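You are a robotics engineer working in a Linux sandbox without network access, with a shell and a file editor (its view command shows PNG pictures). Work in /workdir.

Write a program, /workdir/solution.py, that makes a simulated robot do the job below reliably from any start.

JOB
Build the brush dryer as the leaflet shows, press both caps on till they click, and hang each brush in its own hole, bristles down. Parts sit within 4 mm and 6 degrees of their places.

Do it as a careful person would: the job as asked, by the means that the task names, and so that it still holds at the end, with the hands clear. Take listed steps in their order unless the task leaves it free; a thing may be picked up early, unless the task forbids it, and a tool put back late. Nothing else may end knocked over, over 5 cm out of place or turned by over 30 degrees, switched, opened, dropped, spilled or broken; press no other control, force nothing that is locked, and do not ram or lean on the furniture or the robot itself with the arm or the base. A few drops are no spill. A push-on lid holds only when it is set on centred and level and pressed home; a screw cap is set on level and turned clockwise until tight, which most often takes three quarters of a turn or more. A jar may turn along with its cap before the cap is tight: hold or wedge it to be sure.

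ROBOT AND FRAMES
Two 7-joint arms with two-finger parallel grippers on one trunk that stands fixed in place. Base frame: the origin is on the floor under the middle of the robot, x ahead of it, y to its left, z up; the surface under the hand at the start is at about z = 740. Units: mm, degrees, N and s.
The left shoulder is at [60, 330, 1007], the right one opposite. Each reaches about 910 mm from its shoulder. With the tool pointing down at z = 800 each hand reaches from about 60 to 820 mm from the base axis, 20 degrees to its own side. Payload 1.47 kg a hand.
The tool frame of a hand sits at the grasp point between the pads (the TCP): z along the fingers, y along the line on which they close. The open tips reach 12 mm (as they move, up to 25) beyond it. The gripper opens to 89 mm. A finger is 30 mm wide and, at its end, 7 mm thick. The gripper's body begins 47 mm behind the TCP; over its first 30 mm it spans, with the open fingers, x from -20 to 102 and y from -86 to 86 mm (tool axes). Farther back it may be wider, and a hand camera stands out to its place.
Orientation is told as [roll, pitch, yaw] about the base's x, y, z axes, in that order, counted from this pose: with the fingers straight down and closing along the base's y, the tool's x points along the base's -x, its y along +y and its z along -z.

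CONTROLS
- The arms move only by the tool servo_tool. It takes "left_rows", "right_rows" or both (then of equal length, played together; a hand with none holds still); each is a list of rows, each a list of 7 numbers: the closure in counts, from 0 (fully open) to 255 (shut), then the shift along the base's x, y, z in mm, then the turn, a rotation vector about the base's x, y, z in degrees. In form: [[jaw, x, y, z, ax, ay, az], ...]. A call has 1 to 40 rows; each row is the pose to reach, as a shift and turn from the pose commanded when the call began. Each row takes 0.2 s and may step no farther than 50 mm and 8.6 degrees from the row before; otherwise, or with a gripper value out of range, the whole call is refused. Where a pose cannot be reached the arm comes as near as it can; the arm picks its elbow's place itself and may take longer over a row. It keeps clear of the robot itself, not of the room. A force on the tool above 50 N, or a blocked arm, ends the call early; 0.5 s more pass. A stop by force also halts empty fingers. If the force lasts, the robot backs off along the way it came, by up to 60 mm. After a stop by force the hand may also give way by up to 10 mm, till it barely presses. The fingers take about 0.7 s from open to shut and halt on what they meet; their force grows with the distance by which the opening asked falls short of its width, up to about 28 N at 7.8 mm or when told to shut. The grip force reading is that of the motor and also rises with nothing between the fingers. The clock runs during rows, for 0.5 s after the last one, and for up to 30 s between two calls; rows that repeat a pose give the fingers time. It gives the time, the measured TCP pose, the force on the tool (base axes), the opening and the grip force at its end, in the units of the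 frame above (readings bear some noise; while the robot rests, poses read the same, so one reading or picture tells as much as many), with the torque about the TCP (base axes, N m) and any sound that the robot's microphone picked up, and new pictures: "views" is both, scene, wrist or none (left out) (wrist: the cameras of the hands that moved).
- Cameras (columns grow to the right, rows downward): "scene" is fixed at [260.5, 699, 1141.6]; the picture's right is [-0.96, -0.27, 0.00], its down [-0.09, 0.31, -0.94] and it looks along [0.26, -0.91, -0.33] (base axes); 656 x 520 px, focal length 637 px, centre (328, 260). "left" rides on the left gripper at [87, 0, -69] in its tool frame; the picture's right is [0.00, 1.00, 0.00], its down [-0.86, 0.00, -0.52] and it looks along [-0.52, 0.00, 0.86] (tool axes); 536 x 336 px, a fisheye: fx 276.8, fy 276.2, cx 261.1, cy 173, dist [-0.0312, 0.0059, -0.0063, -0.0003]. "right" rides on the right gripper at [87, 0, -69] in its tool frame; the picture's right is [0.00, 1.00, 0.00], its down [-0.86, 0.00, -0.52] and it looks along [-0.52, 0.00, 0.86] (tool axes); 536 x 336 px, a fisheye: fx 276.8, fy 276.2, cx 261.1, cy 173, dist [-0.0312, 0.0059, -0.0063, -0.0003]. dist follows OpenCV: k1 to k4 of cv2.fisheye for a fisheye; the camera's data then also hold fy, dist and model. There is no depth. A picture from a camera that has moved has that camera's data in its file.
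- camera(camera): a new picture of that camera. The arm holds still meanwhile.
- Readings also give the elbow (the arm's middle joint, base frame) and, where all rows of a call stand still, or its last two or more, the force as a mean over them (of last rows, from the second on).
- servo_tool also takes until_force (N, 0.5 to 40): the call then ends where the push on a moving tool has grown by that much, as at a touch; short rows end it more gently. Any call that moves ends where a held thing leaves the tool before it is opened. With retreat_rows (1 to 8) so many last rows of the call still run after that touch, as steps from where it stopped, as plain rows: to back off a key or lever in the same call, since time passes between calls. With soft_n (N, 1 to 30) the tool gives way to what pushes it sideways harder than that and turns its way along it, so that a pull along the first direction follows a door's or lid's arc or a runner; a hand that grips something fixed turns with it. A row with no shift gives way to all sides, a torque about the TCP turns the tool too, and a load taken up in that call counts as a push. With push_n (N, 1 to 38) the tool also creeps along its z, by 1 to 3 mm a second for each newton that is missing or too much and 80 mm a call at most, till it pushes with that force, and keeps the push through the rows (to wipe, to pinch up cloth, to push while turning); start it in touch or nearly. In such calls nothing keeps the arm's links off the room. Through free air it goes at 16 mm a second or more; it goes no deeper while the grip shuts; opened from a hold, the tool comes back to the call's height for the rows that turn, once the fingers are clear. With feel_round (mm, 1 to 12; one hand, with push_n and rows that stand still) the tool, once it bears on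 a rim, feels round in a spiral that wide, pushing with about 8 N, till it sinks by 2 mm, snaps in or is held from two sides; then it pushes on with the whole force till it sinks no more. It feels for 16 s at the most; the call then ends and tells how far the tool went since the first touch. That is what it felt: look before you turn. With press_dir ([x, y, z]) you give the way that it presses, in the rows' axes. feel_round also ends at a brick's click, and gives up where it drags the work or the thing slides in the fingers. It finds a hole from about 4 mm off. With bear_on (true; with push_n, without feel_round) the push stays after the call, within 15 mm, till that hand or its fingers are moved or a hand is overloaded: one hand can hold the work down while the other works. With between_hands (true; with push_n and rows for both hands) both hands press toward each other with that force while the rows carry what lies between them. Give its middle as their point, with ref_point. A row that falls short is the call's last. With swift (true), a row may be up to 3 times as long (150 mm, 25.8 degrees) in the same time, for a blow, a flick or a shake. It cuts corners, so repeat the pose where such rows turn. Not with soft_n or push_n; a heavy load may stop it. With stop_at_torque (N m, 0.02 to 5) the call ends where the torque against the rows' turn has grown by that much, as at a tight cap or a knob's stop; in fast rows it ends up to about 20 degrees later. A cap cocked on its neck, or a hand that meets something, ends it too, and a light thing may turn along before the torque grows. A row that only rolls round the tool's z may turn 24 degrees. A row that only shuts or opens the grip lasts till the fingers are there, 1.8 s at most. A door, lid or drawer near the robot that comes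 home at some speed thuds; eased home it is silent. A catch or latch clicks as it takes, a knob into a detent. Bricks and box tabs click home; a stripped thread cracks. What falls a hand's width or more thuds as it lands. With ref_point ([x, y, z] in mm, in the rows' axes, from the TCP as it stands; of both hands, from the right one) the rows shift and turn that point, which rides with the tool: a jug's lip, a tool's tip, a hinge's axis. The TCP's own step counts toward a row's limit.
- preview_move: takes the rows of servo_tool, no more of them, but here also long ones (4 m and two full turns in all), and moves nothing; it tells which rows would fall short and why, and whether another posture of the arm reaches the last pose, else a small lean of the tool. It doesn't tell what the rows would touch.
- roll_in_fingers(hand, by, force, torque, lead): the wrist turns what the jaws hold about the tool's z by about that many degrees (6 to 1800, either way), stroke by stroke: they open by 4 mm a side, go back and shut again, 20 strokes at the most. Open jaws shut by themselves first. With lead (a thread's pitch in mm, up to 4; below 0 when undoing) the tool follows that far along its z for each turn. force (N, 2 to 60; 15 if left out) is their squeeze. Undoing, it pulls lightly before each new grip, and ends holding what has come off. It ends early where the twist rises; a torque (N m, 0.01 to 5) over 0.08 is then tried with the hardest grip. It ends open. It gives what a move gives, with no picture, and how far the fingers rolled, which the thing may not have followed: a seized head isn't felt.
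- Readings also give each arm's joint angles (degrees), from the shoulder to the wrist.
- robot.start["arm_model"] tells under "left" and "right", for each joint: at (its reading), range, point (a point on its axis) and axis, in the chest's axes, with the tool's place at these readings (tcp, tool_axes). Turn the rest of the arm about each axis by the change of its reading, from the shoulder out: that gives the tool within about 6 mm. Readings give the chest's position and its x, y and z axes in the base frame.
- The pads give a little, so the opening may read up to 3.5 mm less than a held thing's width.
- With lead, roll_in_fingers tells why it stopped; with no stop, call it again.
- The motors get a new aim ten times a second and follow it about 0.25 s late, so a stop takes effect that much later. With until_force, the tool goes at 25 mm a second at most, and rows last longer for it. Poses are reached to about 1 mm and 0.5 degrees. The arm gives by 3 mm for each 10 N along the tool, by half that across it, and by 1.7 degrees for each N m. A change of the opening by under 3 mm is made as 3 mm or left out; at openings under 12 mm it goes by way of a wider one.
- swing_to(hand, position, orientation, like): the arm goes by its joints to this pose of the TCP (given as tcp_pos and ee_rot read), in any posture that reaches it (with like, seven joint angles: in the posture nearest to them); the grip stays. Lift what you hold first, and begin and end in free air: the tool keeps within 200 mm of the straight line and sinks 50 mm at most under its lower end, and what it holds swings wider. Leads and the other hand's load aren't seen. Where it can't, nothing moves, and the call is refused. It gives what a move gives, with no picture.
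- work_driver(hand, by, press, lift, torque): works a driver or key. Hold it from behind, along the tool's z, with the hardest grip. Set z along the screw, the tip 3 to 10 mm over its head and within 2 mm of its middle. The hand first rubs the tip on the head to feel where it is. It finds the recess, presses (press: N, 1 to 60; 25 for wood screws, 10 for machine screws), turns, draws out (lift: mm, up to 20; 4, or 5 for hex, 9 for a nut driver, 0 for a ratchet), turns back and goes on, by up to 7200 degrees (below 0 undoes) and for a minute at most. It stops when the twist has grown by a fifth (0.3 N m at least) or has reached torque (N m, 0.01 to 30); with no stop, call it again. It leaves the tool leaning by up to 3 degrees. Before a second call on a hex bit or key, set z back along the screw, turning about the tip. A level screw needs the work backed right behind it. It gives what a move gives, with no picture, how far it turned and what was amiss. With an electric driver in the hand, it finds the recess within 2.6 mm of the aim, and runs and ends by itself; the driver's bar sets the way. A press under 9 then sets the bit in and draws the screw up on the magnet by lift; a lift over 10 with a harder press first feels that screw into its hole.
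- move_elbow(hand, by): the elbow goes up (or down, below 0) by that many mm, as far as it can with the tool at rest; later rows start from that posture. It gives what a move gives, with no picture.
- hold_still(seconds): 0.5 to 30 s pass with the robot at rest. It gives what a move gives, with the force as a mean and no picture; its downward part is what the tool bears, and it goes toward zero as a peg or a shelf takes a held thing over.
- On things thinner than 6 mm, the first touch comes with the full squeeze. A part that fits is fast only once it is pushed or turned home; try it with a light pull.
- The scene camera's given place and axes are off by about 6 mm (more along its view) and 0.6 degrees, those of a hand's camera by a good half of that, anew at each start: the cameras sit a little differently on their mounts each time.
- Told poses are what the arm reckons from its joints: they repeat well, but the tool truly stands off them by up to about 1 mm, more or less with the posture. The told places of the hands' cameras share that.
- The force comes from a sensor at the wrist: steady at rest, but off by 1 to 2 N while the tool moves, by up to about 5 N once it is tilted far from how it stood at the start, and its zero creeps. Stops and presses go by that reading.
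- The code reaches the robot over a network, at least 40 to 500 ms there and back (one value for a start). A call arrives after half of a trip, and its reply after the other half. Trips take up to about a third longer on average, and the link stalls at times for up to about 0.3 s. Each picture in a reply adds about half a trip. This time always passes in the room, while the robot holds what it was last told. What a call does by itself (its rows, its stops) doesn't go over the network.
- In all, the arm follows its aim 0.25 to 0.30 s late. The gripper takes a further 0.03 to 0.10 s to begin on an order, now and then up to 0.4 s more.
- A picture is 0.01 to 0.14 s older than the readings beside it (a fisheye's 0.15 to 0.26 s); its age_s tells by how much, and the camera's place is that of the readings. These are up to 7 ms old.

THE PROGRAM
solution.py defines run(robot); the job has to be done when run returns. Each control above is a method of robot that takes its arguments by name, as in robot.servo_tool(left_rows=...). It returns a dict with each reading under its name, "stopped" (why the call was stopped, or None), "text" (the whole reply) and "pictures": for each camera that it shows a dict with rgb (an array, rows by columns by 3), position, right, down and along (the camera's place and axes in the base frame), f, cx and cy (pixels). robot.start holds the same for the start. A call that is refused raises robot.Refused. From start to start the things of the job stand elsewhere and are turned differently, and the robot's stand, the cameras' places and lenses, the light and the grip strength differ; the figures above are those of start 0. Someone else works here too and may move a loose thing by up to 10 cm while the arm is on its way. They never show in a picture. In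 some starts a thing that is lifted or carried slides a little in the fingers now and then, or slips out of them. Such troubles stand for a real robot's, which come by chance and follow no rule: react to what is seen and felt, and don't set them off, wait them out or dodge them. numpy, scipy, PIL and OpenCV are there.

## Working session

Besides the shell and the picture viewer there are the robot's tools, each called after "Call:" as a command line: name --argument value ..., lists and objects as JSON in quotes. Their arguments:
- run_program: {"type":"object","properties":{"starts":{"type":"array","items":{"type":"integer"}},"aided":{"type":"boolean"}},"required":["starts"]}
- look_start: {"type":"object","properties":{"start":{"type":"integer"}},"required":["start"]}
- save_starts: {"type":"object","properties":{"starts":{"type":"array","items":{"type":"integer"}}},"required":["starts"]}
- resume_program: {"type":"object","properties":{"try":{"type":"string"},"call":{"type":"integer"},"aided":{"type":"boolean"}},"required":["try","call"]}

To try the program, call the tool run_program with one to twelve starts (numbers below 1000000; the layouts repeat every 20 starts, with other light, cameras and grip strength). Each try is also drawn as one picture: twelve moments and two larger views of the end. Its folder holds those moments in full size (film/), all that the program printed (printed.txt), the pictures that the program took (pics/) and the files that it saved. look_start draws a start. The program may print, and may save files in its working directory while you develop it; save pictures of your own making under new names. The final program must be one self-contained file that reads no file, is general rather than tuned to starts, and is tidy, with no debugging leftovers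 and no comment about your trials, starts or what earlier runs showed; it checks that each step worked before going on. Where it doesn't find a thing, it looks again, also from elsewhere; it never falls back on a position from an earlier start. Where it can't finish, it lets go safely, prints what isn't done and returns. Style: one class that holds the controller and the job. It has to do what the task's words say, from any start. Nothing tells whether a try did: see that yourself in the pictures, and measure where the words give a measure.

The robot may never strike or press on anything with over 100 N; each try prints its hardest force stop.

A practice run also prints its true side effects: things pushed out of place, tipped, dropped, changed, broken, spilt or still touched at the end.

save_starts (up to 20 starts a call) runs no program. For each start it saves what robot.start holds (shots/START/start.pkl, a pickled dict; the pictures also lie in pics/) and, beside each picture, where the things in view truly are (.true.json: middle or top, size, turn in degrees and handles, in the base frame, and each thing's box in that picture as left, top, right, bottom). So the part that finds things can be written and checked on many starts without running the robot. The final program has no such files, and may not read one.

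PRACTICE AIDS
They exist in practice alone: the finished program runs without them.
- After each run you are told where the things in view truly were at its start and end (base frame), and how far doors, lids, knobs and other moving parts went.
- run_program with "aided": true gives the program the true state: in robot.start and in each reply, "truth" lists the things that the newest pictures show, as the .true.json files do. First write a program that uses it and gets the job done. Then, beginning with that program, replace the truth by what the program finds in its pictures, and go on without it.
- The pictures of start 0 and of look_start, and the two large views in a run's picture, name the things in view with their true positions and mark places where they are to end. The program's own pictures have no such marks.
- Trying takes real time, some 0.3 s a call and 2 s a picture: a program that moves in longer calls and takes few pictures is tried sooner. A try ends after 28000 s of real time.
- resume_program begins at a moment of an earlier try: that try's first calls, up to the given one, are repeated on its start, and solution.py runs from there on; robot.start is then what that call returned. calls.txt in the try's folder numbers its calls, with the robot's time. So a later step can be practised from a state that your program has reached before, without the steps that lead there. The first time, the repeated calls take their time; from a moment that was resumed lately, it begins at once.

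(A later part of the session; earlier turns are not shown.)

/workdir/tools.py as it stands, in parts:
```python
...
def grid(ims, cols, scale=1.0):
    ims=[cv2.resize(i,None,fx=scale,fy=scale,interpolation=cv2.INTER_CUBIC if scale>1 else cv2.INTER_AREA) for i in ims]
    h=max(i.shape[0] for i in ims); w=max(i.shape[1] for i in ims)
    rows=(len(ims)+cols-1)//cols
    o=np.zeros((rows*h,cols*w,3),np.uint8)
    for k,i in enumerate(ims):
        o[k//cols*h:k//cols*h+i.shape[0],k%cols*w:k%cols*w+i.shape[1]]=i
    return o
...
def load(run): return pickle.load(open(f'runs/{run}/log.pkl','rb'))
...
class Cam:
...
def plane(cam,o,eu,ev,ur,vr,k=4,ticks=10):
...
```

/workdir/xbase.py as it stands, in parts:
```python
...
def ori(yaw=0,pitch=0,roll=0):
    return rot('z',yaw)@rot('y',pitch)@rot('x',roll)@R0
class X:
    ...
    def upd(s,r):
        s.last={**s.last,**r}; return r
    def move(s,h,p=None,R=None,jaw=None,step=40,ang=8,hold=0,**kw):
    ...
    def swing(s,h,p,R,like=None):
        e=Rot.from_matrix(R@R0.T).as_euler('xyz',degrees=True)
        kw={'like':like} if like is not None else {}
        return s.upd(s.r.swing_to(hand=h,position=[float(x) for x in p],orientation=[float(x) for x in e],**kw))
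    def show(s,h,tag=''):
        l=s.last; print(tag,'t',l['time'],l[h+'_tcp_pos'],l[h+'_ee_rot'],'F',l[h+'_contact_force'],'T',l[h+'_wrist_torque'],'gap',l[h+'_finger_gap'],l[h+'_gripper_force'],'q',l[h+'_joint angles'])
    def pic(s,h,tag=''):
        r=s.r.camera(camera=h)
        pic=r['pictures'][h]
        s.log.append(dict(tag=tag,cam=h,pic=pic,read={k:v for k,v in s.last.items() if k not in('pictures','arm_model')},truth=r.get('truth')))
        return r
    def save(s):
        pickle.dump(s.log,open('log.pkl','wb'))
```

View /workdir/v/a.png

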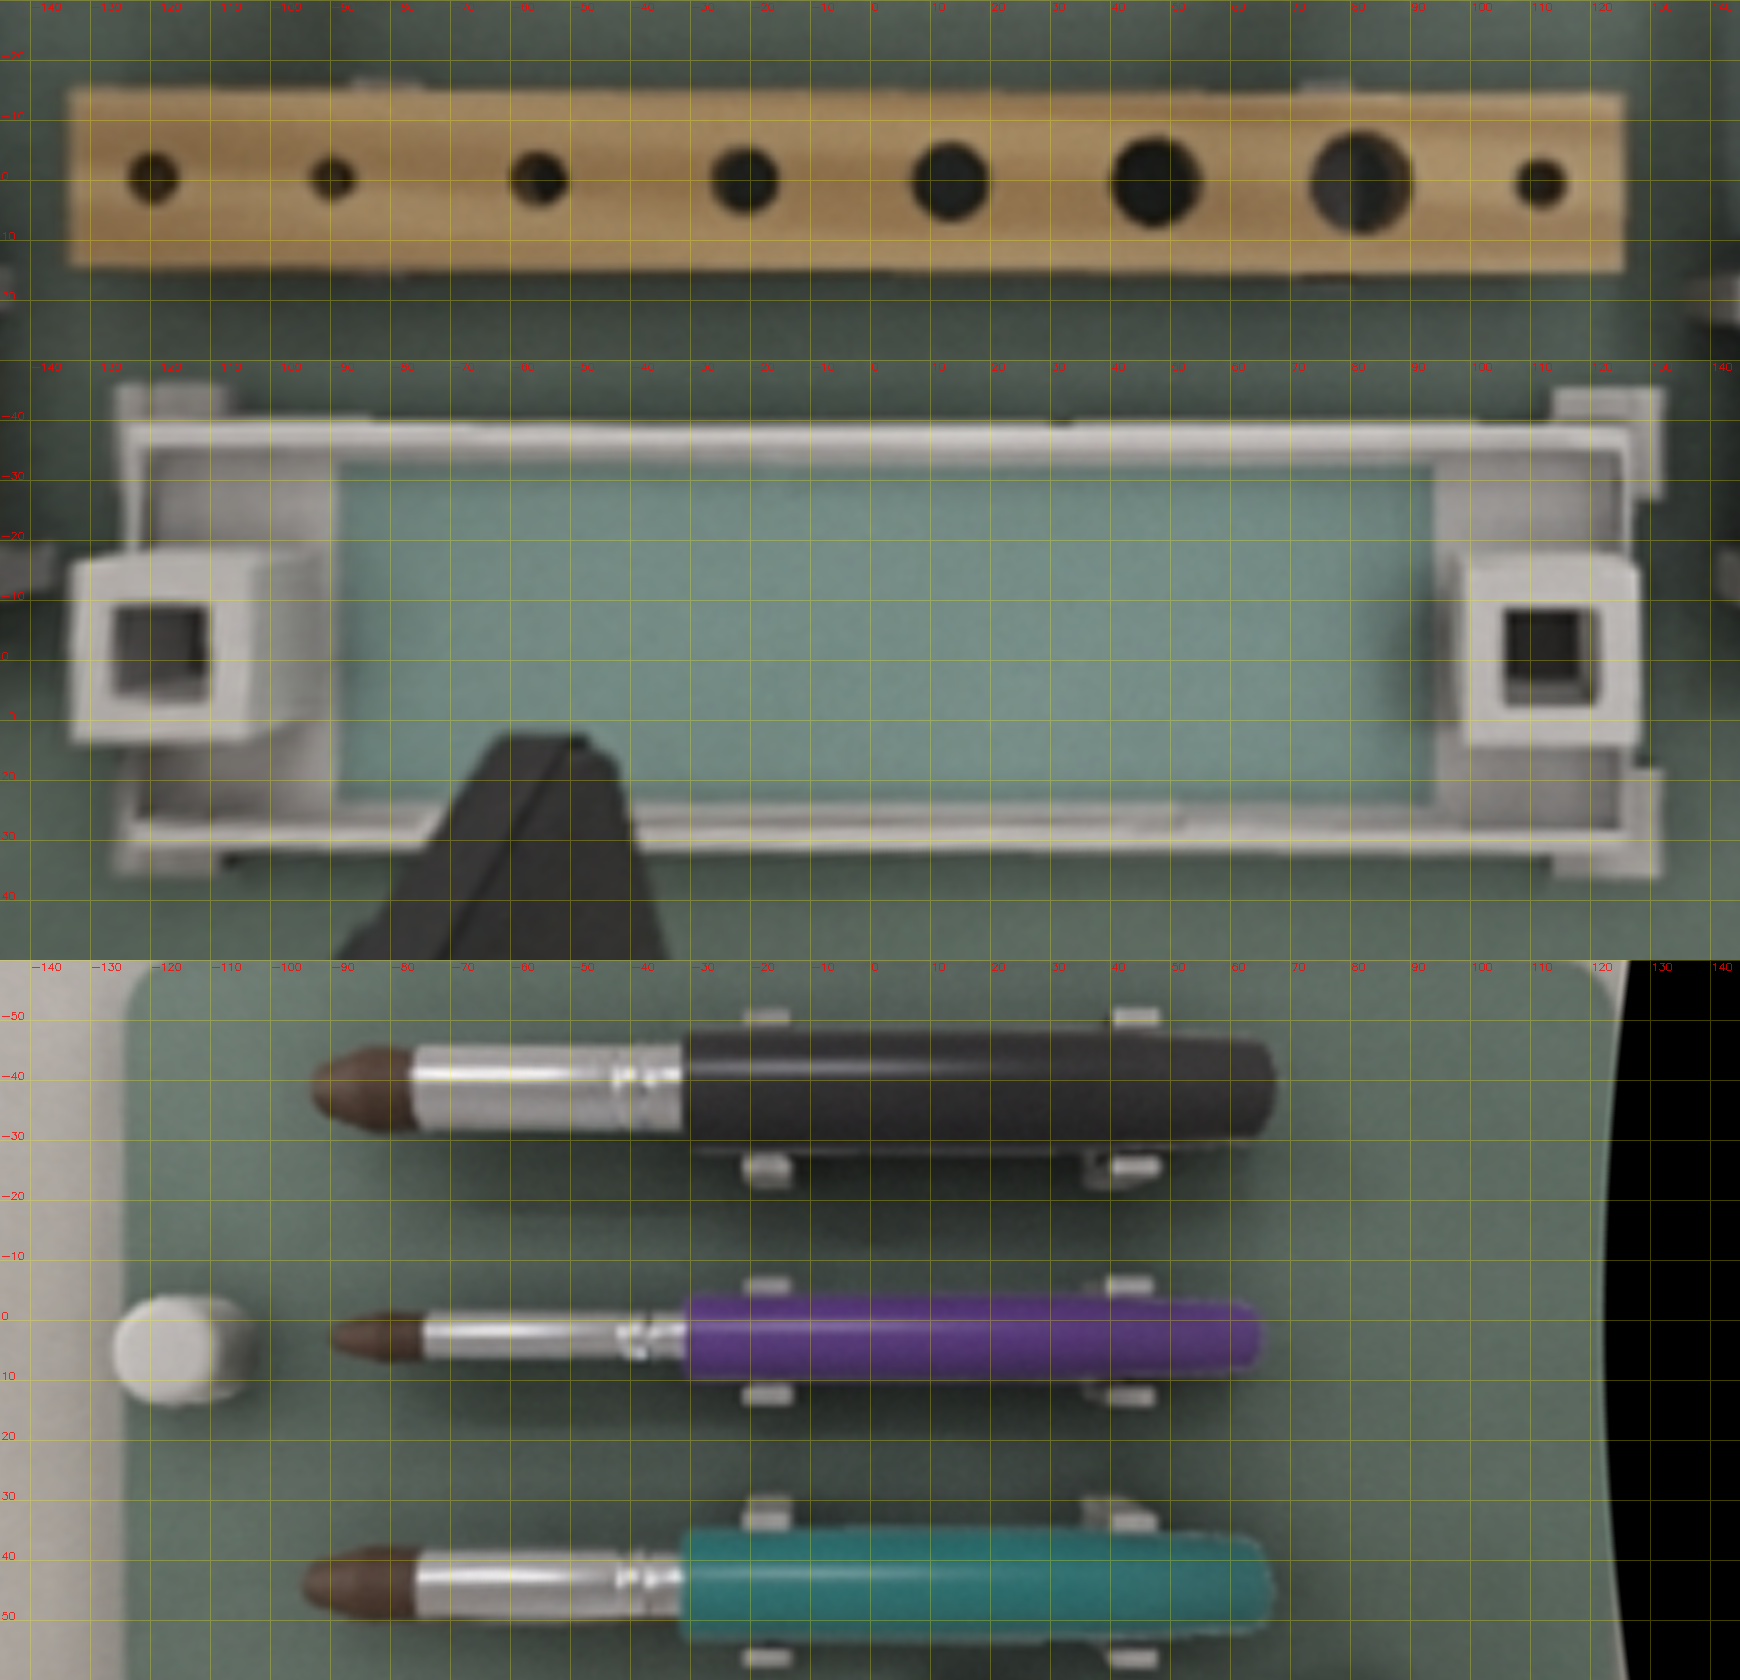

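```bash
cd /workdir; cat > ex2.py <<'E'
def run(robot):
    x=X(robot)
    bx,by=518,-55
    x.move('right',[400,-450,1050])
    x.swing('left',[450,330,900],ori(180)); x.show('left','swung')
    for jaw in (0,64,128,170,200,225,255):
        x.move('left',[450,330,775],ori(180),jaw=jaw,hold=4); x.show('left',f'jaw{jaw}')
        x.pic('left',f'jaw{jaw}')
        r=x.move('left',[450,330,740],step=3,until_force=4); x.show('left','  touch')
        if jaw==0: print(r['text'])
        r=x.upd(robot.hold_still(seconds=1)); x.show('left','  hold')
        if jaw==0: print(r['text'])
        r=x.upd(robot.servo_tool(left_rows=[[jaw,0,0,10,0,0,0]]*2)); x.show('left','  up10')
    # side view of the left fingers by the right camera
    x.move('left',[450,50,950],ori(90),jaw=200,hold=3); x.show('left')
    x.swing('right',[450,-130,950],ori(-90,-59)); x.show('right')
    x.pic('right','side')
    x.move('left',[450,50,950],ori(90),jaw=0,hold=3); x.pic('right','side')
    x.move('left',[450,50,950],ori(90),jaw=255,hold=3); x.pic('right','side')
    x.move('left',[450,50,950],ori(180),jaw=200,hold=3); x.pic('right','side')
    x.save()
E
cat xbase.py ex2.py > solution.py
cat > kin.py <<'E'
import numpy as np,pickle
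from scipy.spatial.transform import Rotation as Rot
st=pickle.load(open('shots/0/start.pkl','rb'))
class Arm:
    def __init__(s,h):
        m=st['arm_model'][h]; s.m=m; s.at=np.array(m['at']); s.P=np.array(m['point']); s.A=np.array(m['axis']); s.A/=np.linalg.norm(s.A,axis=1)[:,None]
        s.rng=np.array(m['range']); s.o=np.array(st['chest position'])
    def fk(s,q):
        R=np.eye(3); t=s.o.copy(); P=[];A=[]
        for i in range(7):
            P.append(R@s.P[i]+t); A.append(R@s.A[i])
            Ri=Rot.from_rotvec(s.A[i]*np.radians(q[i]-s.at[i])).as_matrix()
            t=t+R@(s.P[i]-Ri@s.P[i]); R=R@Ri
        return R@np.array(s.m['tcp'])+t, R@np.array(s.m['tool_axes']).T, np.array(P),np.array(A)
    def ik(s,p,R,q0,it=100):
        q=np.array(q0,float)
        for _ in range(it):
            pp,RR,P,A=s.fk(q)
            e=np.r_[p-pp,300*Rot.from_matrix(R@RR.T).as_rotvec()]
            if np.linalg.norm(e)<.05: break
            J=np.vstack([np.cross(A,pp-P).T,300*A.T])
            dq=np.degrees(J.T@np.linalg.solve(J@J.T+100*np.eye(6),e))
            dq*=min(1,15/np.abs(dq).max())
            q=np.clip(q+dq,s.rng[:,0]+3,s.rng[:,1]-3)
        return q,np.linalg.norm(e)
if __name__=='__main__':
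    for h in('left','right'):
        a=Arm(h); p,R,P,A=a.fk(np.zeros(7)); print(p.round(1),R.round(2),P.round(1),A.round(2),sep='\n')
E
python3 kin.py
```

```text
[ -40.9  330.1 1889. ]
[[-1.  0.  0.]
 [-0. -1.  0.]
 [ 0.  0.  1.]]
[[  60.   330.1 1006.9]
 [  60.   330.1 1006.9]
 [  60.   330.2 1299.9]
 [ 112.5  330.1 1299.9]
 [  35.   330.1 1642.3]
 [  35.   330.1 1642.3]
 [ -41.   330.1 1739.2]]
[[ 0.  0. -1.]
 [-0.  1.  0.]
 [-0.  0. -1.]
 [ 0.  1. -0.]
 [-0. -0. -1.]
 [ 0.  1. -0.]
 [-0. -0. -1.]]
[ -41.  -330.  1889.2]
[[-1. -0.  0.]
 [ 0. -1.  0.]
 [ 0.  0.  1.]]
[[  60.  -329.9 1006.9]
 [  60.  -329.9 1006.9]
 [  60.  -329.9 1299.9]
 [ 112.4 -329.9 1299.9]
 [  34.9 -329.9 1642.4]
 [  34.9 -329.9 1642.4]
 [ -41.  -329.9 1739.4]]
[[ 0.  0.  1.]
 [ 0.  1.  0.]
 [-0. -0.  1.]
 [ 0.  1. -0.]
 [ 0.  0.  1.]
 [ 0.  1.  0.]
 [ 0.  0.  1.]]
```

Call:
run_program --starts '[0]' --aided true

```text
start 0: the program crashed; ended at 51 s after 39 calls; force stops 0; side effects: none; picture: runs/004_start0/film.png
truly, at the start (base frame, mm): brush rail middle [480.0, -55.0, 765.0], turned -90.0 degrees; square post middle [414.0, 30.0, 802.0], turned -90.0 degrees; square post middle [414.0, -140.0, 802.0], turned -90.0 degrees; pink blush brush middle [500.0, -262.0, 769.0], turned -90.0 degrees; black buffing brush middle [503.0, 196.0, 768.0], turned -90.0 degrees; teal contour brush middle [502.0, 112.0, 767.0], turned -90.0 degrees; red concealer brush middle [505.0, -304.0, 766.0], turned -90.0 degrees; purple blending brush middle [504.0, 154.0, 765.0], turned -90.0 degrees; yellow liner brush middle [508.0, -220.0, 764.0], turned -90.0 degrees; post cap middle [395.0, 151.0, 756.0], turned 178.0 degrees; post cap middle [421.0, -187.0, 756.0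], turned -95.0 degrees; green work board middle [518.0, -55.0, 756.0], turned -90.0 degrees; dryer foot middle [573.0, -55.0, 761.0], turned -90.0 degrees
truly, at the end (base frame, mm): brush rail middle [480.0, -55.0, 765.0], turned -90.0 degrees; square post middle [414.0, 30.0, 802.0], turned -90.0 degrees; square post middle [414.0, -140.0, 802.0], turned -90.0 degrees; pink blush brush middle [500.0, -262.0, 769.0], turned -90.0 degrees; black buffing brush middle [503.0, 196.0, 768.0], turned -90.0 degrees; teal contour brush middle [502.0, 112.0, 767.0], turned -90.0 degrees; red concealer brush middle [505.0, -304.0, 766.0], turned -90.0 degrees; purple blending brush middle [504.0, 154.0, 765.0], turned -90.0 degrees; yellow liner brush middle [508.0, -220.0, 764.0], turned -90.0 degrees; post cap middle [395.0, 151.0, 756.0], turned 178.0 degrees; post cap middle [421.0, -187.0, 756.0], turned -95.0 degrees; green work board middle [518.0, -55.0, 756.0], turned -90.0 degrees; dryer foot middle [573.0, -55.0, 761.0], turned -90.0 degrees; dryer leaflet middle [823.0, -38.0, 873.0], turned -93.0 degrees
 7.7, 19.8, 145.6, -5.5, 27.2, 4.1]
STOP stopped in row 5 (left hand): the force on the tool changed by as much as was asked; the commanded pose now lies on the row's line, as far along as the tool got
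  touch t 39.3 [449.8, 330.0, 765.1] [0.1, 0.1, -180.0] F [-0.1, -0.3, 0.8] T [0.08, 0.0, 0.0] gap 10.8 0.3 q [-20.1, 9.5, 19.1, 145.8, -7.1, 25.4, 5.2]
  hold t 40.9 [449.8, 329.9, 765.1] [0.1, 0.1, -180.0] F [0.2, -0.2, 0.2] T [0.05, 0.03, -0.01] gap 10.8 0.1 q [-20.1, 9.4, 19.1, 145.8, -7.1, 25.4, 5.2]
  up10 t 41.8 [449.3, 329.9, 774.6] [0.1, 0.1, -179.9] F [-0.1, -0.1, -0.2] T [0.02, -0.01, -0.01] gap 10.8 0.0 q [-20.4, 7.6, 19.7, 145.8, -5.4, 27.1, 4.0]
jaw255 t 43.4 [450.6, 330.2, 775.8] [-0.4, -0.1, 179.8] F [-0.1, -0.1, -0.2] T [0.02, -0.01, -0.01] gap 0.0 23.1 q [-20.1, 7.7, 19.5, 145.4, -6.4, 27.6, 4.7]
STOP stopped in row 6 (left hand): the force on the tool changed by as much as was asked; the commanded pose now lies on the row's line, as far along as the tool got
  touch t 45.2 [450.9, 330.1, 764.4] [-0.4, -0.1, 179.8] F [0.0, -0.1, 0.0] T [0.02, 0.01, 0.0] gap 0.0 22.8 q [-19.7, 9.8, 18.7, 145.4, -8.2, 25.6, 6.0]
  hold t 46.8 [450.9, 330.1, 764.4] [-0.4, -0.1, 179.8] F [0.4, 0.0, 0.0] T [0.0, 0.04, 0.0] gap 0.0 22.7 q [-19.7, 9.8, 18.7, 145.4, -8.2, 25.6, 6.0]
  up10 t 47.8 [450.3, 329.2, 773.7] [-0.4, -0.1, 179.7] F [0.1, -0.1, -0.3] T [0.02, 0.03, -0.01] gap 0.0 22.4 q [-19.9, 7.9, 19.4, 145.5, -6.7, 27.2, 5.0]
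 t 51.4 [449.9, 50.9, 950.5] [0.1, -0.1, 89.9] F [0.3, -0.1, -0.2] T [0.02, 0.04, -0.01] gap 18.9 0.0 q [-1.3, 3.7, 37.6, 116.2, -2.6, 61.0, -52.5]
Traceback (most recent call last):
  File "solution.py", line 53, in run
    x.swing('right',[450,-130,950],ori(-90,-59)); x.show('right')
    ~~~~~~~^^^^^^^^^^^^^^^^^^^^^^^^^^^^^^^^^^^^^
  File "solution.py", line 28, in swing
    return s.upd(s.r.swing_to(hand=h,position=[float(x) for x in p],orientation=[float(x) for x in e],**kw))
                 ~~~~~~~~~~~~^^^^^^^^^^^^^^^^^^^^^^^^^^^^^^^^^^^^^^^^^^^^^^^^^^^^^^^^^^^^^^^^^^^^^^^^^^^^^^
Refused: it found no way there; nothing moved
```

```bash
cd /workdir; cut -c1-220 runs/004_start0/printed.txt | grep -v -e '^right' -e '^chest' -e '^STOP' | sed 's/q \[.*//' | head -70
```

```text
swung t 4.8 [450.2, 330.7, 899.5] [0.1, -0.2, -179.8] F [0.0, 0.1, -0.3] T [-0.01, 0.01, 0.0] gap 88.8 0.1 
jaw0 t 7.0 [449.3, 328.8, 775.3] [0.1, 0.0, -179.9] F [0.3, -0.1, -0.1] T [0.02, 0.06, 0.0] gap 88.8 0.1 
  touch t 9.7 [450.3, 330.8, 752.2] [0.0, 0.1, -179.9] F [0.2, -0.1, 0.1] T [0.02, 0.03, 0.0] gap 88.8 0.2 
time: 9.7
left_tcp_pos: [450.3, 330.8, 752.2]
left_ee_rot: [0.0, 0.1, -179.9]
left_contact_force: [0.2, -0.1, 0.1]
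left_wrist_torque: [0.02, 0.03, 0.0]
left_finger_gap: 88.8
left_gripper_force: 0.2
left_joint angles: [-20.2, 12.0, 18.7, 145.6, -9.6, 23.3, 7.0]
left_elbow: [169.1, 352.2, 1282.9]
left joints allow a turn about the tool's z of: [220.0, -180.0]
stopped in row 10 (left hand): the force on the tool changed by as much as was asked; the commanded pose now lies on the row's line, as far along as the tool got
  hold t 11.2 [450.2, 330.7, 752.2] [0.1, 0.0, -179.9] F [0.2, 0.1, 0.4] T [0.02, 0.03, -0.01] gap 88.8 0.1 
time: 11.2
left_tcp_pos: [450.2, 330.7, 752.2]
left_ee_rot: [0.1, 0.0, -179.9]
left_contact_force: [0.2, 0.1, 0.4]
left_mean force: [0.3, 0.09, 0.38]
left_wrist_torque: [0.02, 0.03, -0.01]
left_finger_gap: 88.8
left_gripper_force: 0.1
left_joint angles: [-20.2, 12.0, 18.7, 145.6, -9.6, 23.3, 6.9]
left_elbow: [169.1, 352.2, 1282.9]
  up10 t 12.2 [449.7, 330.2, 761.9] [0.1, 0.1, -179.9] F [-0.1, -0.1, -0.1] T [0.02, -0.01, 0.0] gap 88.8 0.0 
jaw64 t 13.8 [450.4, 330.3, 775.7] [0.1, 0.1, 179.6] F [0.1, -0.1, -0.2] T [0.02, 0.02, -0.01] gap 66.7 0.0 
  touch t 15.9 [449.7, 330.3, 759.4] [0.0, 0.0, 179.6] F [0.1, -0.2, 1.0] T [0.05, 0.03, 0.01] gap 66.7 0.6 
  hold t 17.4 [449.7, 330.3, 759.4] [0.0, 0.0, 179.6] F [0.0, -0.1, 0.6] T [0.06, 0.03, 0.0] gap 66.7 0.2 
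  up10 t 18.4 [449.5, 329.9, 769.3] [0.1, 0.1, 179.6] F [-0.2, -0.2, -0.2] T [0.03, -0.02, -0.01] gap 66.7 0.1 
jaw128 t 20.0 [450.9, 329.5, 774.6] [-0.4, -0.1, -179.9] F [0.1, -0.1, -0.1] T [0.02, 0.02, -0.01] gap 43.9 0.0 
  touch t 21.8 [450.9, 329.8, 763.8] [-0.4, -0.1, -180.0] F [-0.2, 0.2, 0.9] T [0.0, 0.02, 0.0] gap 43.9 0.1 
  hold t 23.3 [450.9, 329.8, 763.9] [-0.4, -0.1, -179.9] F [-0.2, -0.1, 0.4] T [0.03, 0.0, -0.01] gap 43.9 0.0 
  up10 t 24.3 [450.2, 329.6, 773.7] [-0.4, -0.1, -179.9] F [0.2, 0.0, 0.0] T [0.0, 0.03, -0.01] gap 43.9 0.1 
jaw170 t 25.9 [450.1, 330.2, 774.7] [0.1, 0.1, -179.9] F [0.1, -0.1, -0.1] T [0.01, 0.02, -0.01] gap 29.9 0.1 
  touch t 27.6 [450.4, 330.6, 764.8] [0.1, 0.0, -179.9] F [0.0, -0.2, 0.0] T [0.03, 0.01, 0.0] gap 29.9 0.1 
  hold t 29.2 [450.3, 330.6, 764.8] [0.1, 0.1, -179.9] F [0.1, 0.0, 0.1] T [0.0, 0.03, 0.0] gap 29.9 0.0 
  up10 t 30.2 [449.8, 329.5, 774.7] [0.1, 0.1, -179.9] F [0.3, 0.0, 0.0] T [0.01, 0.05, -0.01] gap 29.9 0.1 
jaw200 t 31.8 [450.7, 330.9, 774.6] [0.1, 0.1, -179.9] F [0.2, -0.2, -0.2] T [0.03, 0.02, 0.0] gap 18.9 0.0 
  touch t 33.5 [450.6, 331.2, 764.9] [0.1, 0.0, -180.0] F [0.2, -0.1, 0.7] T [0.03, 0.08, 0.0] gap 18.9 0.0 
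  hold t 35.0 [450.6, 331.1, 764.9] [0.1, 0.1, -180.0] F [0.3, 0.0, 0.1] T [0.01, 0.04, -0.01] gap 18.9 0.2 
  up10 t 36.0 [450.3, 330.6, 775.1] [0.1, 0.1, -179.9] F [0.2, -0.4, 0.0] T [0.06, 0.03, 0.0] gap 18.9 0.0 
jaw225 t 37.6 [450.4, 329.9, 775.2] [0.1, 0.1, -179.9] F [-0.1, 0.0, -0.1] T [0.01, -0.01, -0.01] gap 10.8 0.1 
  touch t 39.3 [449.8, 330.0, 765.1] [0.1, 0.1, -180.0] F [-0.1, -0.3, 0.8] T [0.08, 0.0, 0.0] gap 10.8 0.3 
  hold t 40.9 [449.8, 329.9, 765.1] [0.1, 0.1, -180.0] F [0.2, -0.2, 0.2] T [0.05, 0.03, -0.01] gap 10.8 0.1 
  up10 t 41.8 [449.3, 329.9, 774.6] [0.1, 0.1, -179.9] F [-0.1, -0.1, -0.2] T [0.02, -0.01, -0.01] gap 10.8 0.0 
jaw255 t 43.4 [450.6, 330.2, 775.8] [-0.4, -0.1, 179.8] F [-0.1, -0.1, -0.2] T [0.02, -0.01, -0.01] gap 0.0 23.1 
  touch t 45.2 [450.9, 330.1, 764.4] [-0.4, -0.1, 179.8] F [0.0, -0.1, 0.0] T [0.02, 0.01, 0.0] gap 0.0 22.8 
  hold t 46.8 [450.9, 330.1, 764.4] [-0.4, -0.1, 179.8] F [0.4, 0.0, 0.0] T [0.0, 0.04, 0.0] gap 0.0 22.7 
  up10 t 47.8 [450.3, 329.2, 773.7] [-0.4, -0.1, 179.7] F [0.1, -0.1, -0.3] T [0.02, 0.03, -0.01] gap 0.0 22.4 
 t 51.4 [449.9, 50.9, 950.5] [0.1, -0.1, 89.9] F [0.3, -0.1, -0.2] T [0.02, 0.04, -0.01] gap 18.9 0.0 
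Traceback (most recent call last):
  File "solution.py", line 53, in run
    x.swing('right',[450,-130,950],ori(-90,-59)); x.show('right')
    ~~~~~~~^^^^^^^^^^^^^^^^^^^^^^^^^^^^^^^^^^^^^
  File "solution.py", line 28, in swing
    return s.upd(s.r.swing_to(hand=h,position=[float(x) for x in p],orientation=[float(x) for x in e],**kw))
                 ~~~~~~~~~~~~^^^^^^^^^^^^^^^^^^^^^^^^^^^^^^^^^^^^^^^^^^^^^^^^^^^^^^^^^^^^^^^^^^^^^^^^^^^^^^
Refused: it found no way there; nothing moved
```

```bash
cd /workdir; cat > ex2.py <<'E'
def run(robot):
    x=X(robot)
    bx,by=518,-55
    x.move('right',[400,-450,1050])
    x.swing('left',[450,50,950],ori(90)); x.show('left','swung')
    x.move('left',[450,50,950],ori(90),jaw=200,hold=3); x.show('left')
    x.swing('right',[450,-90,870],ori(-90,90)); x.show('right')
    x.move('right',[450,-60,870],ori(-90,110)); x.show('right')
    x.pic('right','side')
    x.move('left',jaw=0,hold=3); x.pic('right','side')
    x.move('left',jaw=128,hold=3); x.pic('right','side')
    x.move('left',[450,50,950],ori(180),jaw=200,hold=3); x.pic('right','side')
    x.move('right',[450,-200,900]); x.show('right')
    def rel(d,n=2):
        p0=np.array(x.last['left_tcp_pos'])
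        x.upd(robot.servo_tool(left_rows=[[200,*d]]*n))
        print(d,(np.array(x.last['left_tcp_pos'])-p0).round(1),x.last['left_tcp_pos'],x.last['left_ee_rot'],x.last['left_joint angles'])
    for k in range(8): rel([.3,0,0,0,0,0])
    for k in range(8): rel([-.3,0,0,0,0,0])
    for k in range(6): rel([0,.3,0,0,0,0])
    for k in range(6): rel([0,-.3,0,0,0,0])
    for k in range(4): rel([0,0,-5,0,0,0])
    for k in range(4): rel([0,0,5,0,0,0])
    for k in range(3): rel([0,0,0,0,0,0],5)
    x.save()
E
cat xbase.py ex2.py > solution.py
```

```text
(no output)
```

Call:
run_program --starts '[0]'

```text
start 0: the program ran to its end; ended at 61 s after 52 calls; force stops 0; side effects: none; picture: runs/005_start0/film.png
truly, at the start (base frame, mm): brush rail middle [480.0, -55.0, 765.0], turned -90.0 degrees; square post middle [414.0, 30.0, 802.0], turned -90.0 degrees; square post middle [414.0, -140.0, 802.0], turned -90.0 degrees; pink blush brush middle [500.0, -262.0, 769.0], turned -90.0 degrees; black buffing brush middle [503.0, 196.0, 768.0], turned -90.0 degrees; teal contour brush middle [502.0, 112.0, 767.0], turned -90.0 degrees; red concealer brush middle [505.0, -304.0, 766.0], turned -90.0 degrees; purple blending brush middle [504.0, 154.0, 765.0], turned -90.0 degrees; yellow liner brush middle [508.0, -220.0, 764.0], turned -90.0 degrees; post cap middle [395.0, 151.0, 756.0], turned 178.0 degrees; post cap middle [421.0, -187.0, 756.0], turned -95.0 degrees; green work board middle [518.0, -55.0, 756.0], turned -90.0 degrees; dryer foot middle [573.0, -55.0, 761.0], turned -90.0 degrees
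truly, at the end (base frame, mm): brush rail middle [480.0, -55.0, 765.0], turned -90.0 degrees; square post middle [414.0, 30.0, 802.0], turned -90.0 degrees; square post middle [414.0, -140.0, 802.0], turned -90.0 degrees; pink blush brush middle [500.0, -262.0, 769.0], turned -90.0 degrees; black buffing brush middle [503.0, 196.0, 768.0], turned -90.0 degrees; teal contour brush middle [502.0, 112.0, 767.0], turned -90.0 degrees; red concealer brush middle [505.0, -304.0, 766.0], turned -90.0 degrees; purple blending brush middle [504.0, 154.0, 765.0], turned -90.0 degrees; yellow liner brush middle [508.0, -220.0, 764.0], turned -90.0 degrees; post cap middle [395.0, 151.0, 756.0], turned 178.0 degrees; post cap middle [421.0, -187.0, 756.0], turned -95.0 degrees; green work board middle [518.0, -55.0, 756.0], turned -90.0 degrees; dryer foot middle [573.0, -55.0, 761.0], turned -90.0 degrees; dryer leaflet middle [823.0, -38.0, 873.0], turned -93.0 degrees
116.2, -0.4, 60.8, 35.8]
[0, 0.3, 0, 0, 0, 0] [-0.4  1.   0.1] [449.7, 50.6, 950.3] [-0.2, 0.1, 179.8] [32.9, 2.9, 2.8, 116.4, -0.4, 60.8, 35.7]
[0, 0.3, 0, 0, 0, 0] [ 0.  -0.1  0. ] [449.7, 50.5, 950.3] [-0.2, 0.1, 179.8] [32.9, 2.9, 2.8, 116.4, -0.4, 60.8, 35.7]
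[0, 0.3, 0, 0, 0, 0] [0. 0. 0.] [449.7, 50.5, 950.3] [-0.2, 0.1, 179.8] [32.9, 2.9, 2.8, 116.4, -0.4, 60.8, 35.7]
[0, 0.3, 0, 0, 0, 0] [ 0.8  1.5 -0.2] [450.5, 52.0, 950.1] [-0.2, 0.0, 179.8] [32.8, 2.9, 2.8, 116.4, -0.4, 60.8, 35.6]
[0, -0.3, 0, 0, 0, 0] [ 0.  -0.2  0.1] [450.5, 51.8, 950.2] [-0.2, 0.1, 179.8] [32.8, 2.9, 2.8, 116.4, -0.4, 60.8, 35.6]
[0, -0.3, 0, 0, 0, 0] [-0.6 -1.4  0. ] [449.9, 50.4, 950.2] [-0.2, 0.1, 179.8] [32.9, 2.9, 2.9, 116.4, -0.4, 60.8, 35.7]
[0, -0.3, 0, 0, 0, 0] [0.  0.1 0. ] [449.9, 50.5, 950.2] [-0.2, 0.1, 179.8] [32.9, 2.9, 2.9, 116.4, -0.4, 60.8, 35.7]
[0, -0.3, 0, 0, 0, 0] [0. 0. 0.] [449.9, 50.5, 950.2] [-0.2, 0.1, 179.8] [32.9, 2.9, 2.9, 116.4, -0.4, 60.8, 35.7]
[0, -0.3, 0, 0, 0, 0] [ 0.1 -1.   0. ] [450.0, 49.5, 950.2] [-0.2, 0.1, 179.8] [33.0, 3.0, 2.9, 116.2, -0.4, 60.8, 35.8]
[0, -0.3, 0, 0, 0, 0] [0.  0.1 0. ] [450.0, 49.6, 950.2] [-0.2, 0.1, 179.8] [32.9, 3.0, 2.9, 116.2, -0.4, 60.8, 35.8]
[0, 0, -5, 0, 0, 0] [ 0.2 -0.1 -5.7] [450.2, 49.5, 944.5] [-0.2, 0.0, 179.8] [32.9, 3.4, 2.9, 116.7, -0.4, 60.0, 35.8]
[0, 0, -5, 0, 0, 0] [ 0.1 -0.3 -4.6] [450.3, 49.2, 939.9] [-0.2, 0.1, 179.8] [32.9, 3.7, 2.9, 117.2, -0.4, 59.2, 35.9]
[0, 0, -5, 0, 0, 0] [-0.3  0.4 -5.5] [450.0, 49.6, 934.4] [-0.2, 0.0, 179.8] [32.9, 4.0, 3.0, 117.7, -0.4, 58.4, 35.9]
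[0, 0, -5, 0, 0, 0] [-0.1 -0.5 -4.6] [449.9, 49.1, 929.8] [-0.2, 0.0, 179.8] [32.9, 4.3, 3.0, 118.2, -0.5, 57.6, 35.9]
[0, 0, 5, 0, 0, 0] [0.  0.3 5.3] [449.9, 49.4, 935.1] [-0.2, 0.1, 179.8] [32.9, 3.9, 3.0, 117.7, -0.4, 58.4, 35.9]
[0, 0, 5, 0, 0, 0] [-0.1 -0.1  5.1] [449.8, 49.3, 940.2] [-0.2, 0.1, 179.8] [32.8, 3.6, 3.0, 117.2, -0.4, 59.2, 35.9]
[0, 0, 5, 0, 0, 0] [-0.1  0.3  5. ] [449.7, 49.6, 945.2] [-0.2, 0.0, 179.8] [32.8, 3.3, 3.1, 116.8, -0.4, 60.0, 35.9]
[0, 0, 5, 0, 0, 0] [ 0.1 -0.3  5. ] [449.8, 49.3, 950.2] [-0.2, 0.1, 179.8] [32.8, 3.0, 3.1, 116.3, -0.4, 60.8, 35.9]
[0, 0, 0, 0, 0, 0] [ 0.   0.  -0.3] [449.8, 49.3, 949.9] [-0.2, 0.1, 179.8] [32.8, 3.0, 3.1, 116.3, -0.4, 60.8, 35.9]
[0, 0, 0, 0, 0, 0] [0. 0. 0.] [449.8, 49.3, 949.9] [-0.2, 0.1, 179.8] [32.8, 3.0, 3.1, 116.3, -0.4, 60.8, 35.9]
[0, 0, 0, 0, 0, 0] [0. 0. 0.] [449.8, 49.3, 949.9] [-0.2, 0.1, 179.8] [32.8, 3.0, 3.1, 116.3, -0.4, 60.8, 35.9]
```

```bash
cd /workdir; head -26 runs/005_start0/printed.txt | cut -c1-170; python3 -c "
from tools import *
L=load('005_start0')
ims=[]
for i in range(3): ims.append(plane(Cam(L[i]['pic']),[450+0,50-15,950],[1,0,0],[0,0,-1],(-70,70),(-90,35),5))
ims.append(plane(Cam(L[3]['pic']),[450,50-16,950],[1,0,0],[0,0,-1],(-40,120),(-90,35),5))
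cv2.imwrite('v/a.png',grid(ims,2))
"
```

```text
swung t 3.8 [449.8, 50.2, 950.3] [0.3, -0.1, 89.8] F [0.2, 0.0, 0.0] T [0.01, 0.02, 0.0] gap 88.8 0.1 q [31.9, 3.1, 3.8, 116.1, -0.1, 61.1, -54.4]
 t 5.2 [449.9, 50.0, 950.1] [-0.2, 0.0, 90.3] F [0.1, -0.2, -0.1] T [0.03, 0.02, 0.0] gap 18.9 0.1 q [32.0, 2.9, 3.8, 116.5, -0.4, 60.5, -53.7]
 t 9.7 [493.2, -338.0, 1146.2] [-78.8, 54.5, 163.5] F [-0.2, -1.4, -2.1] T [0.24, -0.11, 0.06] gap 88.8 0.1 q [58.5, -62.8, -67.5, 135.0, 30.1, 46.5, -55.4]
STOP stopped in row 3 (right hand): the arm was blocked (forearm on something outside); the commanded pose is now the measured one
 t 11.5 [486.6, -309.7, 1120.4] [-82.8, 57.1, 162.8] F [-0.7, -1.1, -1.6] T [0.23, -0.1, -0.04] gap 88.8 0.2 q [59.7, -62.3, -69.7, 139.4, 36.1, 45.2, -65.8]
 t 21.3 [449.8, -199.8, 900.5] [-82.9, 57.1, 162.8] F [-1.2, -1.4, -1.1] T [0.17, -0.08, -0.08] gap 88.8 0.1 q [77.2, -77.5, -99.2, 157.4, 37.0, 16.8, -100.1]
[0.3, 0, 0, 0, 0, 0] [ 0.  -0.1 -0.1] [449.9, 49.8, 950.2] [-0.2, 0.1, 179.8] [33.0, 3.0, 2.9, 116.2, -0.4, 60.8, 35.8]
[0.3, 0, 0, 0, 0, 0] [0.  0.  0.1] [449.9, 49.8, 950.3] [-0.2, 0.1, 179.8] [33.0, 3.0, 2.9, 116.2, -0.4, 60.8, 35.8]
[0.3, 0, 0, 0, 0, 0] [ 1.2  0.1 -0.1] [451.1, 49.9, 950.2] [-0.2, 0.1, 179.8] [32.9, 3.2, 2.8, 116.1, -0.4, 60.8, 35.7]
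[0.3, 0, 0, 0, 0, 0] [0.  0.  0.1] [451.1, 49.9, 950.3] [-0.2, 0.1, 179.8] [32.9, 3.1, 2.8, 116.1, -0.4, 60.8, 35.7]
[0.3, 0, 0, 0, 0, 0] [0. 0. 0.] [451.1, 49.9, 950.3] [-0.2, 0.1, 179.8] [32.9, 3.2, 2.8, 116.1, -0.4, 60.8, 35.7]
[0.3, 0, 0, 0, 0, 0] [ 1.3 -0.7 -0.2] [452.4, 49.2, 950.1] [-0.2, 0.0, 179.8] [32.9, 3.4, 2.8, 115.8, -0.4, 60.9, 35.7]
[0.3, 0, 0, 0, 0, 0] [-0.1  0.   0.1] [452.3, 49.2, 950.2] [-0.2, 0.1, 179.8] [32.9, 3.4, 2.8, 115.8, -0.4, 60.9, 35.7]
[0.3, 0, 0, 0, 0, 0] [ 0.   0.  -0.1] [452.3, 49.2, 950.1] [-0.2, 0.1, 179.8] [32.9, 3.4, 2.8, 115.8, -0.4, 60.9, 35.7]
[-0.3, 0, 0, 0, 0, 0] [0.  0.  0.1] [452.3, 49.2, 950.2] [-0.2, 0.1, 179.8] [32.9, 3.4, 2.8, 115.8, -0.4, 60.9, 35.7]
[-0.3, 0, 0, 0, 0, 0] [0. 0. 0.] [452.3, 49.2, 950.2] [-0.2, 0.1, 179.8] [32.9, 3.4, 2.8, 115.8, -0.4, 60.9, 35.7]
[-0.3, 0, 0, 0, 0, 0] [0. 0. 0.] [452.3, 49.2, 950.2] [-0.2, 0.1, 179.8] [32.9, 3.4, 2.8, 115.8, -0.4, 60.9, 35.7]
[-0.3, 0, 0, 0, 0, 0] [-1.3  0.5  0. ] [451.0, 49.7, 950.2] [-0.2, 0.1, 179.8] [32.9, 3.1, 2.8, 116.1, -0.4, 60.8, 35.7]
[-0.3, 0, 0, 0, 0, 0] [ 0.   0.  -0.1] [451.0, 49.7, 950.1] [-0.2, 0.1, 179.8] [32.9, 3.2, 2.8, 116.1, -0.4, 60.8, 35.7]
[-0.3, 0, 0, 0, 0, 0] [0.  0.  0.1] [451.0, 49.7, 950.2] [-0.2, 0.1, 179.8] [32.9, 3.2, 2.8, 116.1, -0.4, 60.8, 35.7]
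[-0.3, 0, 0, 0, 0, 0] [-1.  -0.2  0. ] [450.0, 49.5, 950.2] [-0.2, 0.1, 179.8] [33.0, 3.0, 2.9, 116.2, -0.4, 60.8, 35.8]
[-0.3, 0, 0, 0, 0, 0] [0.1 0.1 0. ] [450.1, 49.6, 950.2] [-0.2, 0.1, 179.8] [33.0, 3.0, 2.9, 116.2, -0.4, 60.8, 35.8]
[0, 0.3, 0, 0, 0, 0] [0. 0. 0.] [450.1, 49.6, 950.2] [-0.2, 0.1, 179.8] [33.0, 3.0, 2.9, 116.2, -0.4, 60.8, 35.8]
[0, 0.3, 0, 0, 0, 0] [0. 0. 0.] [450.1, 49.6, 950.2] [-0.2, 0.1, 179.8] [33.0, 3.0, 2.9, 116.2, -0.4, 60.8, 35.8]
```

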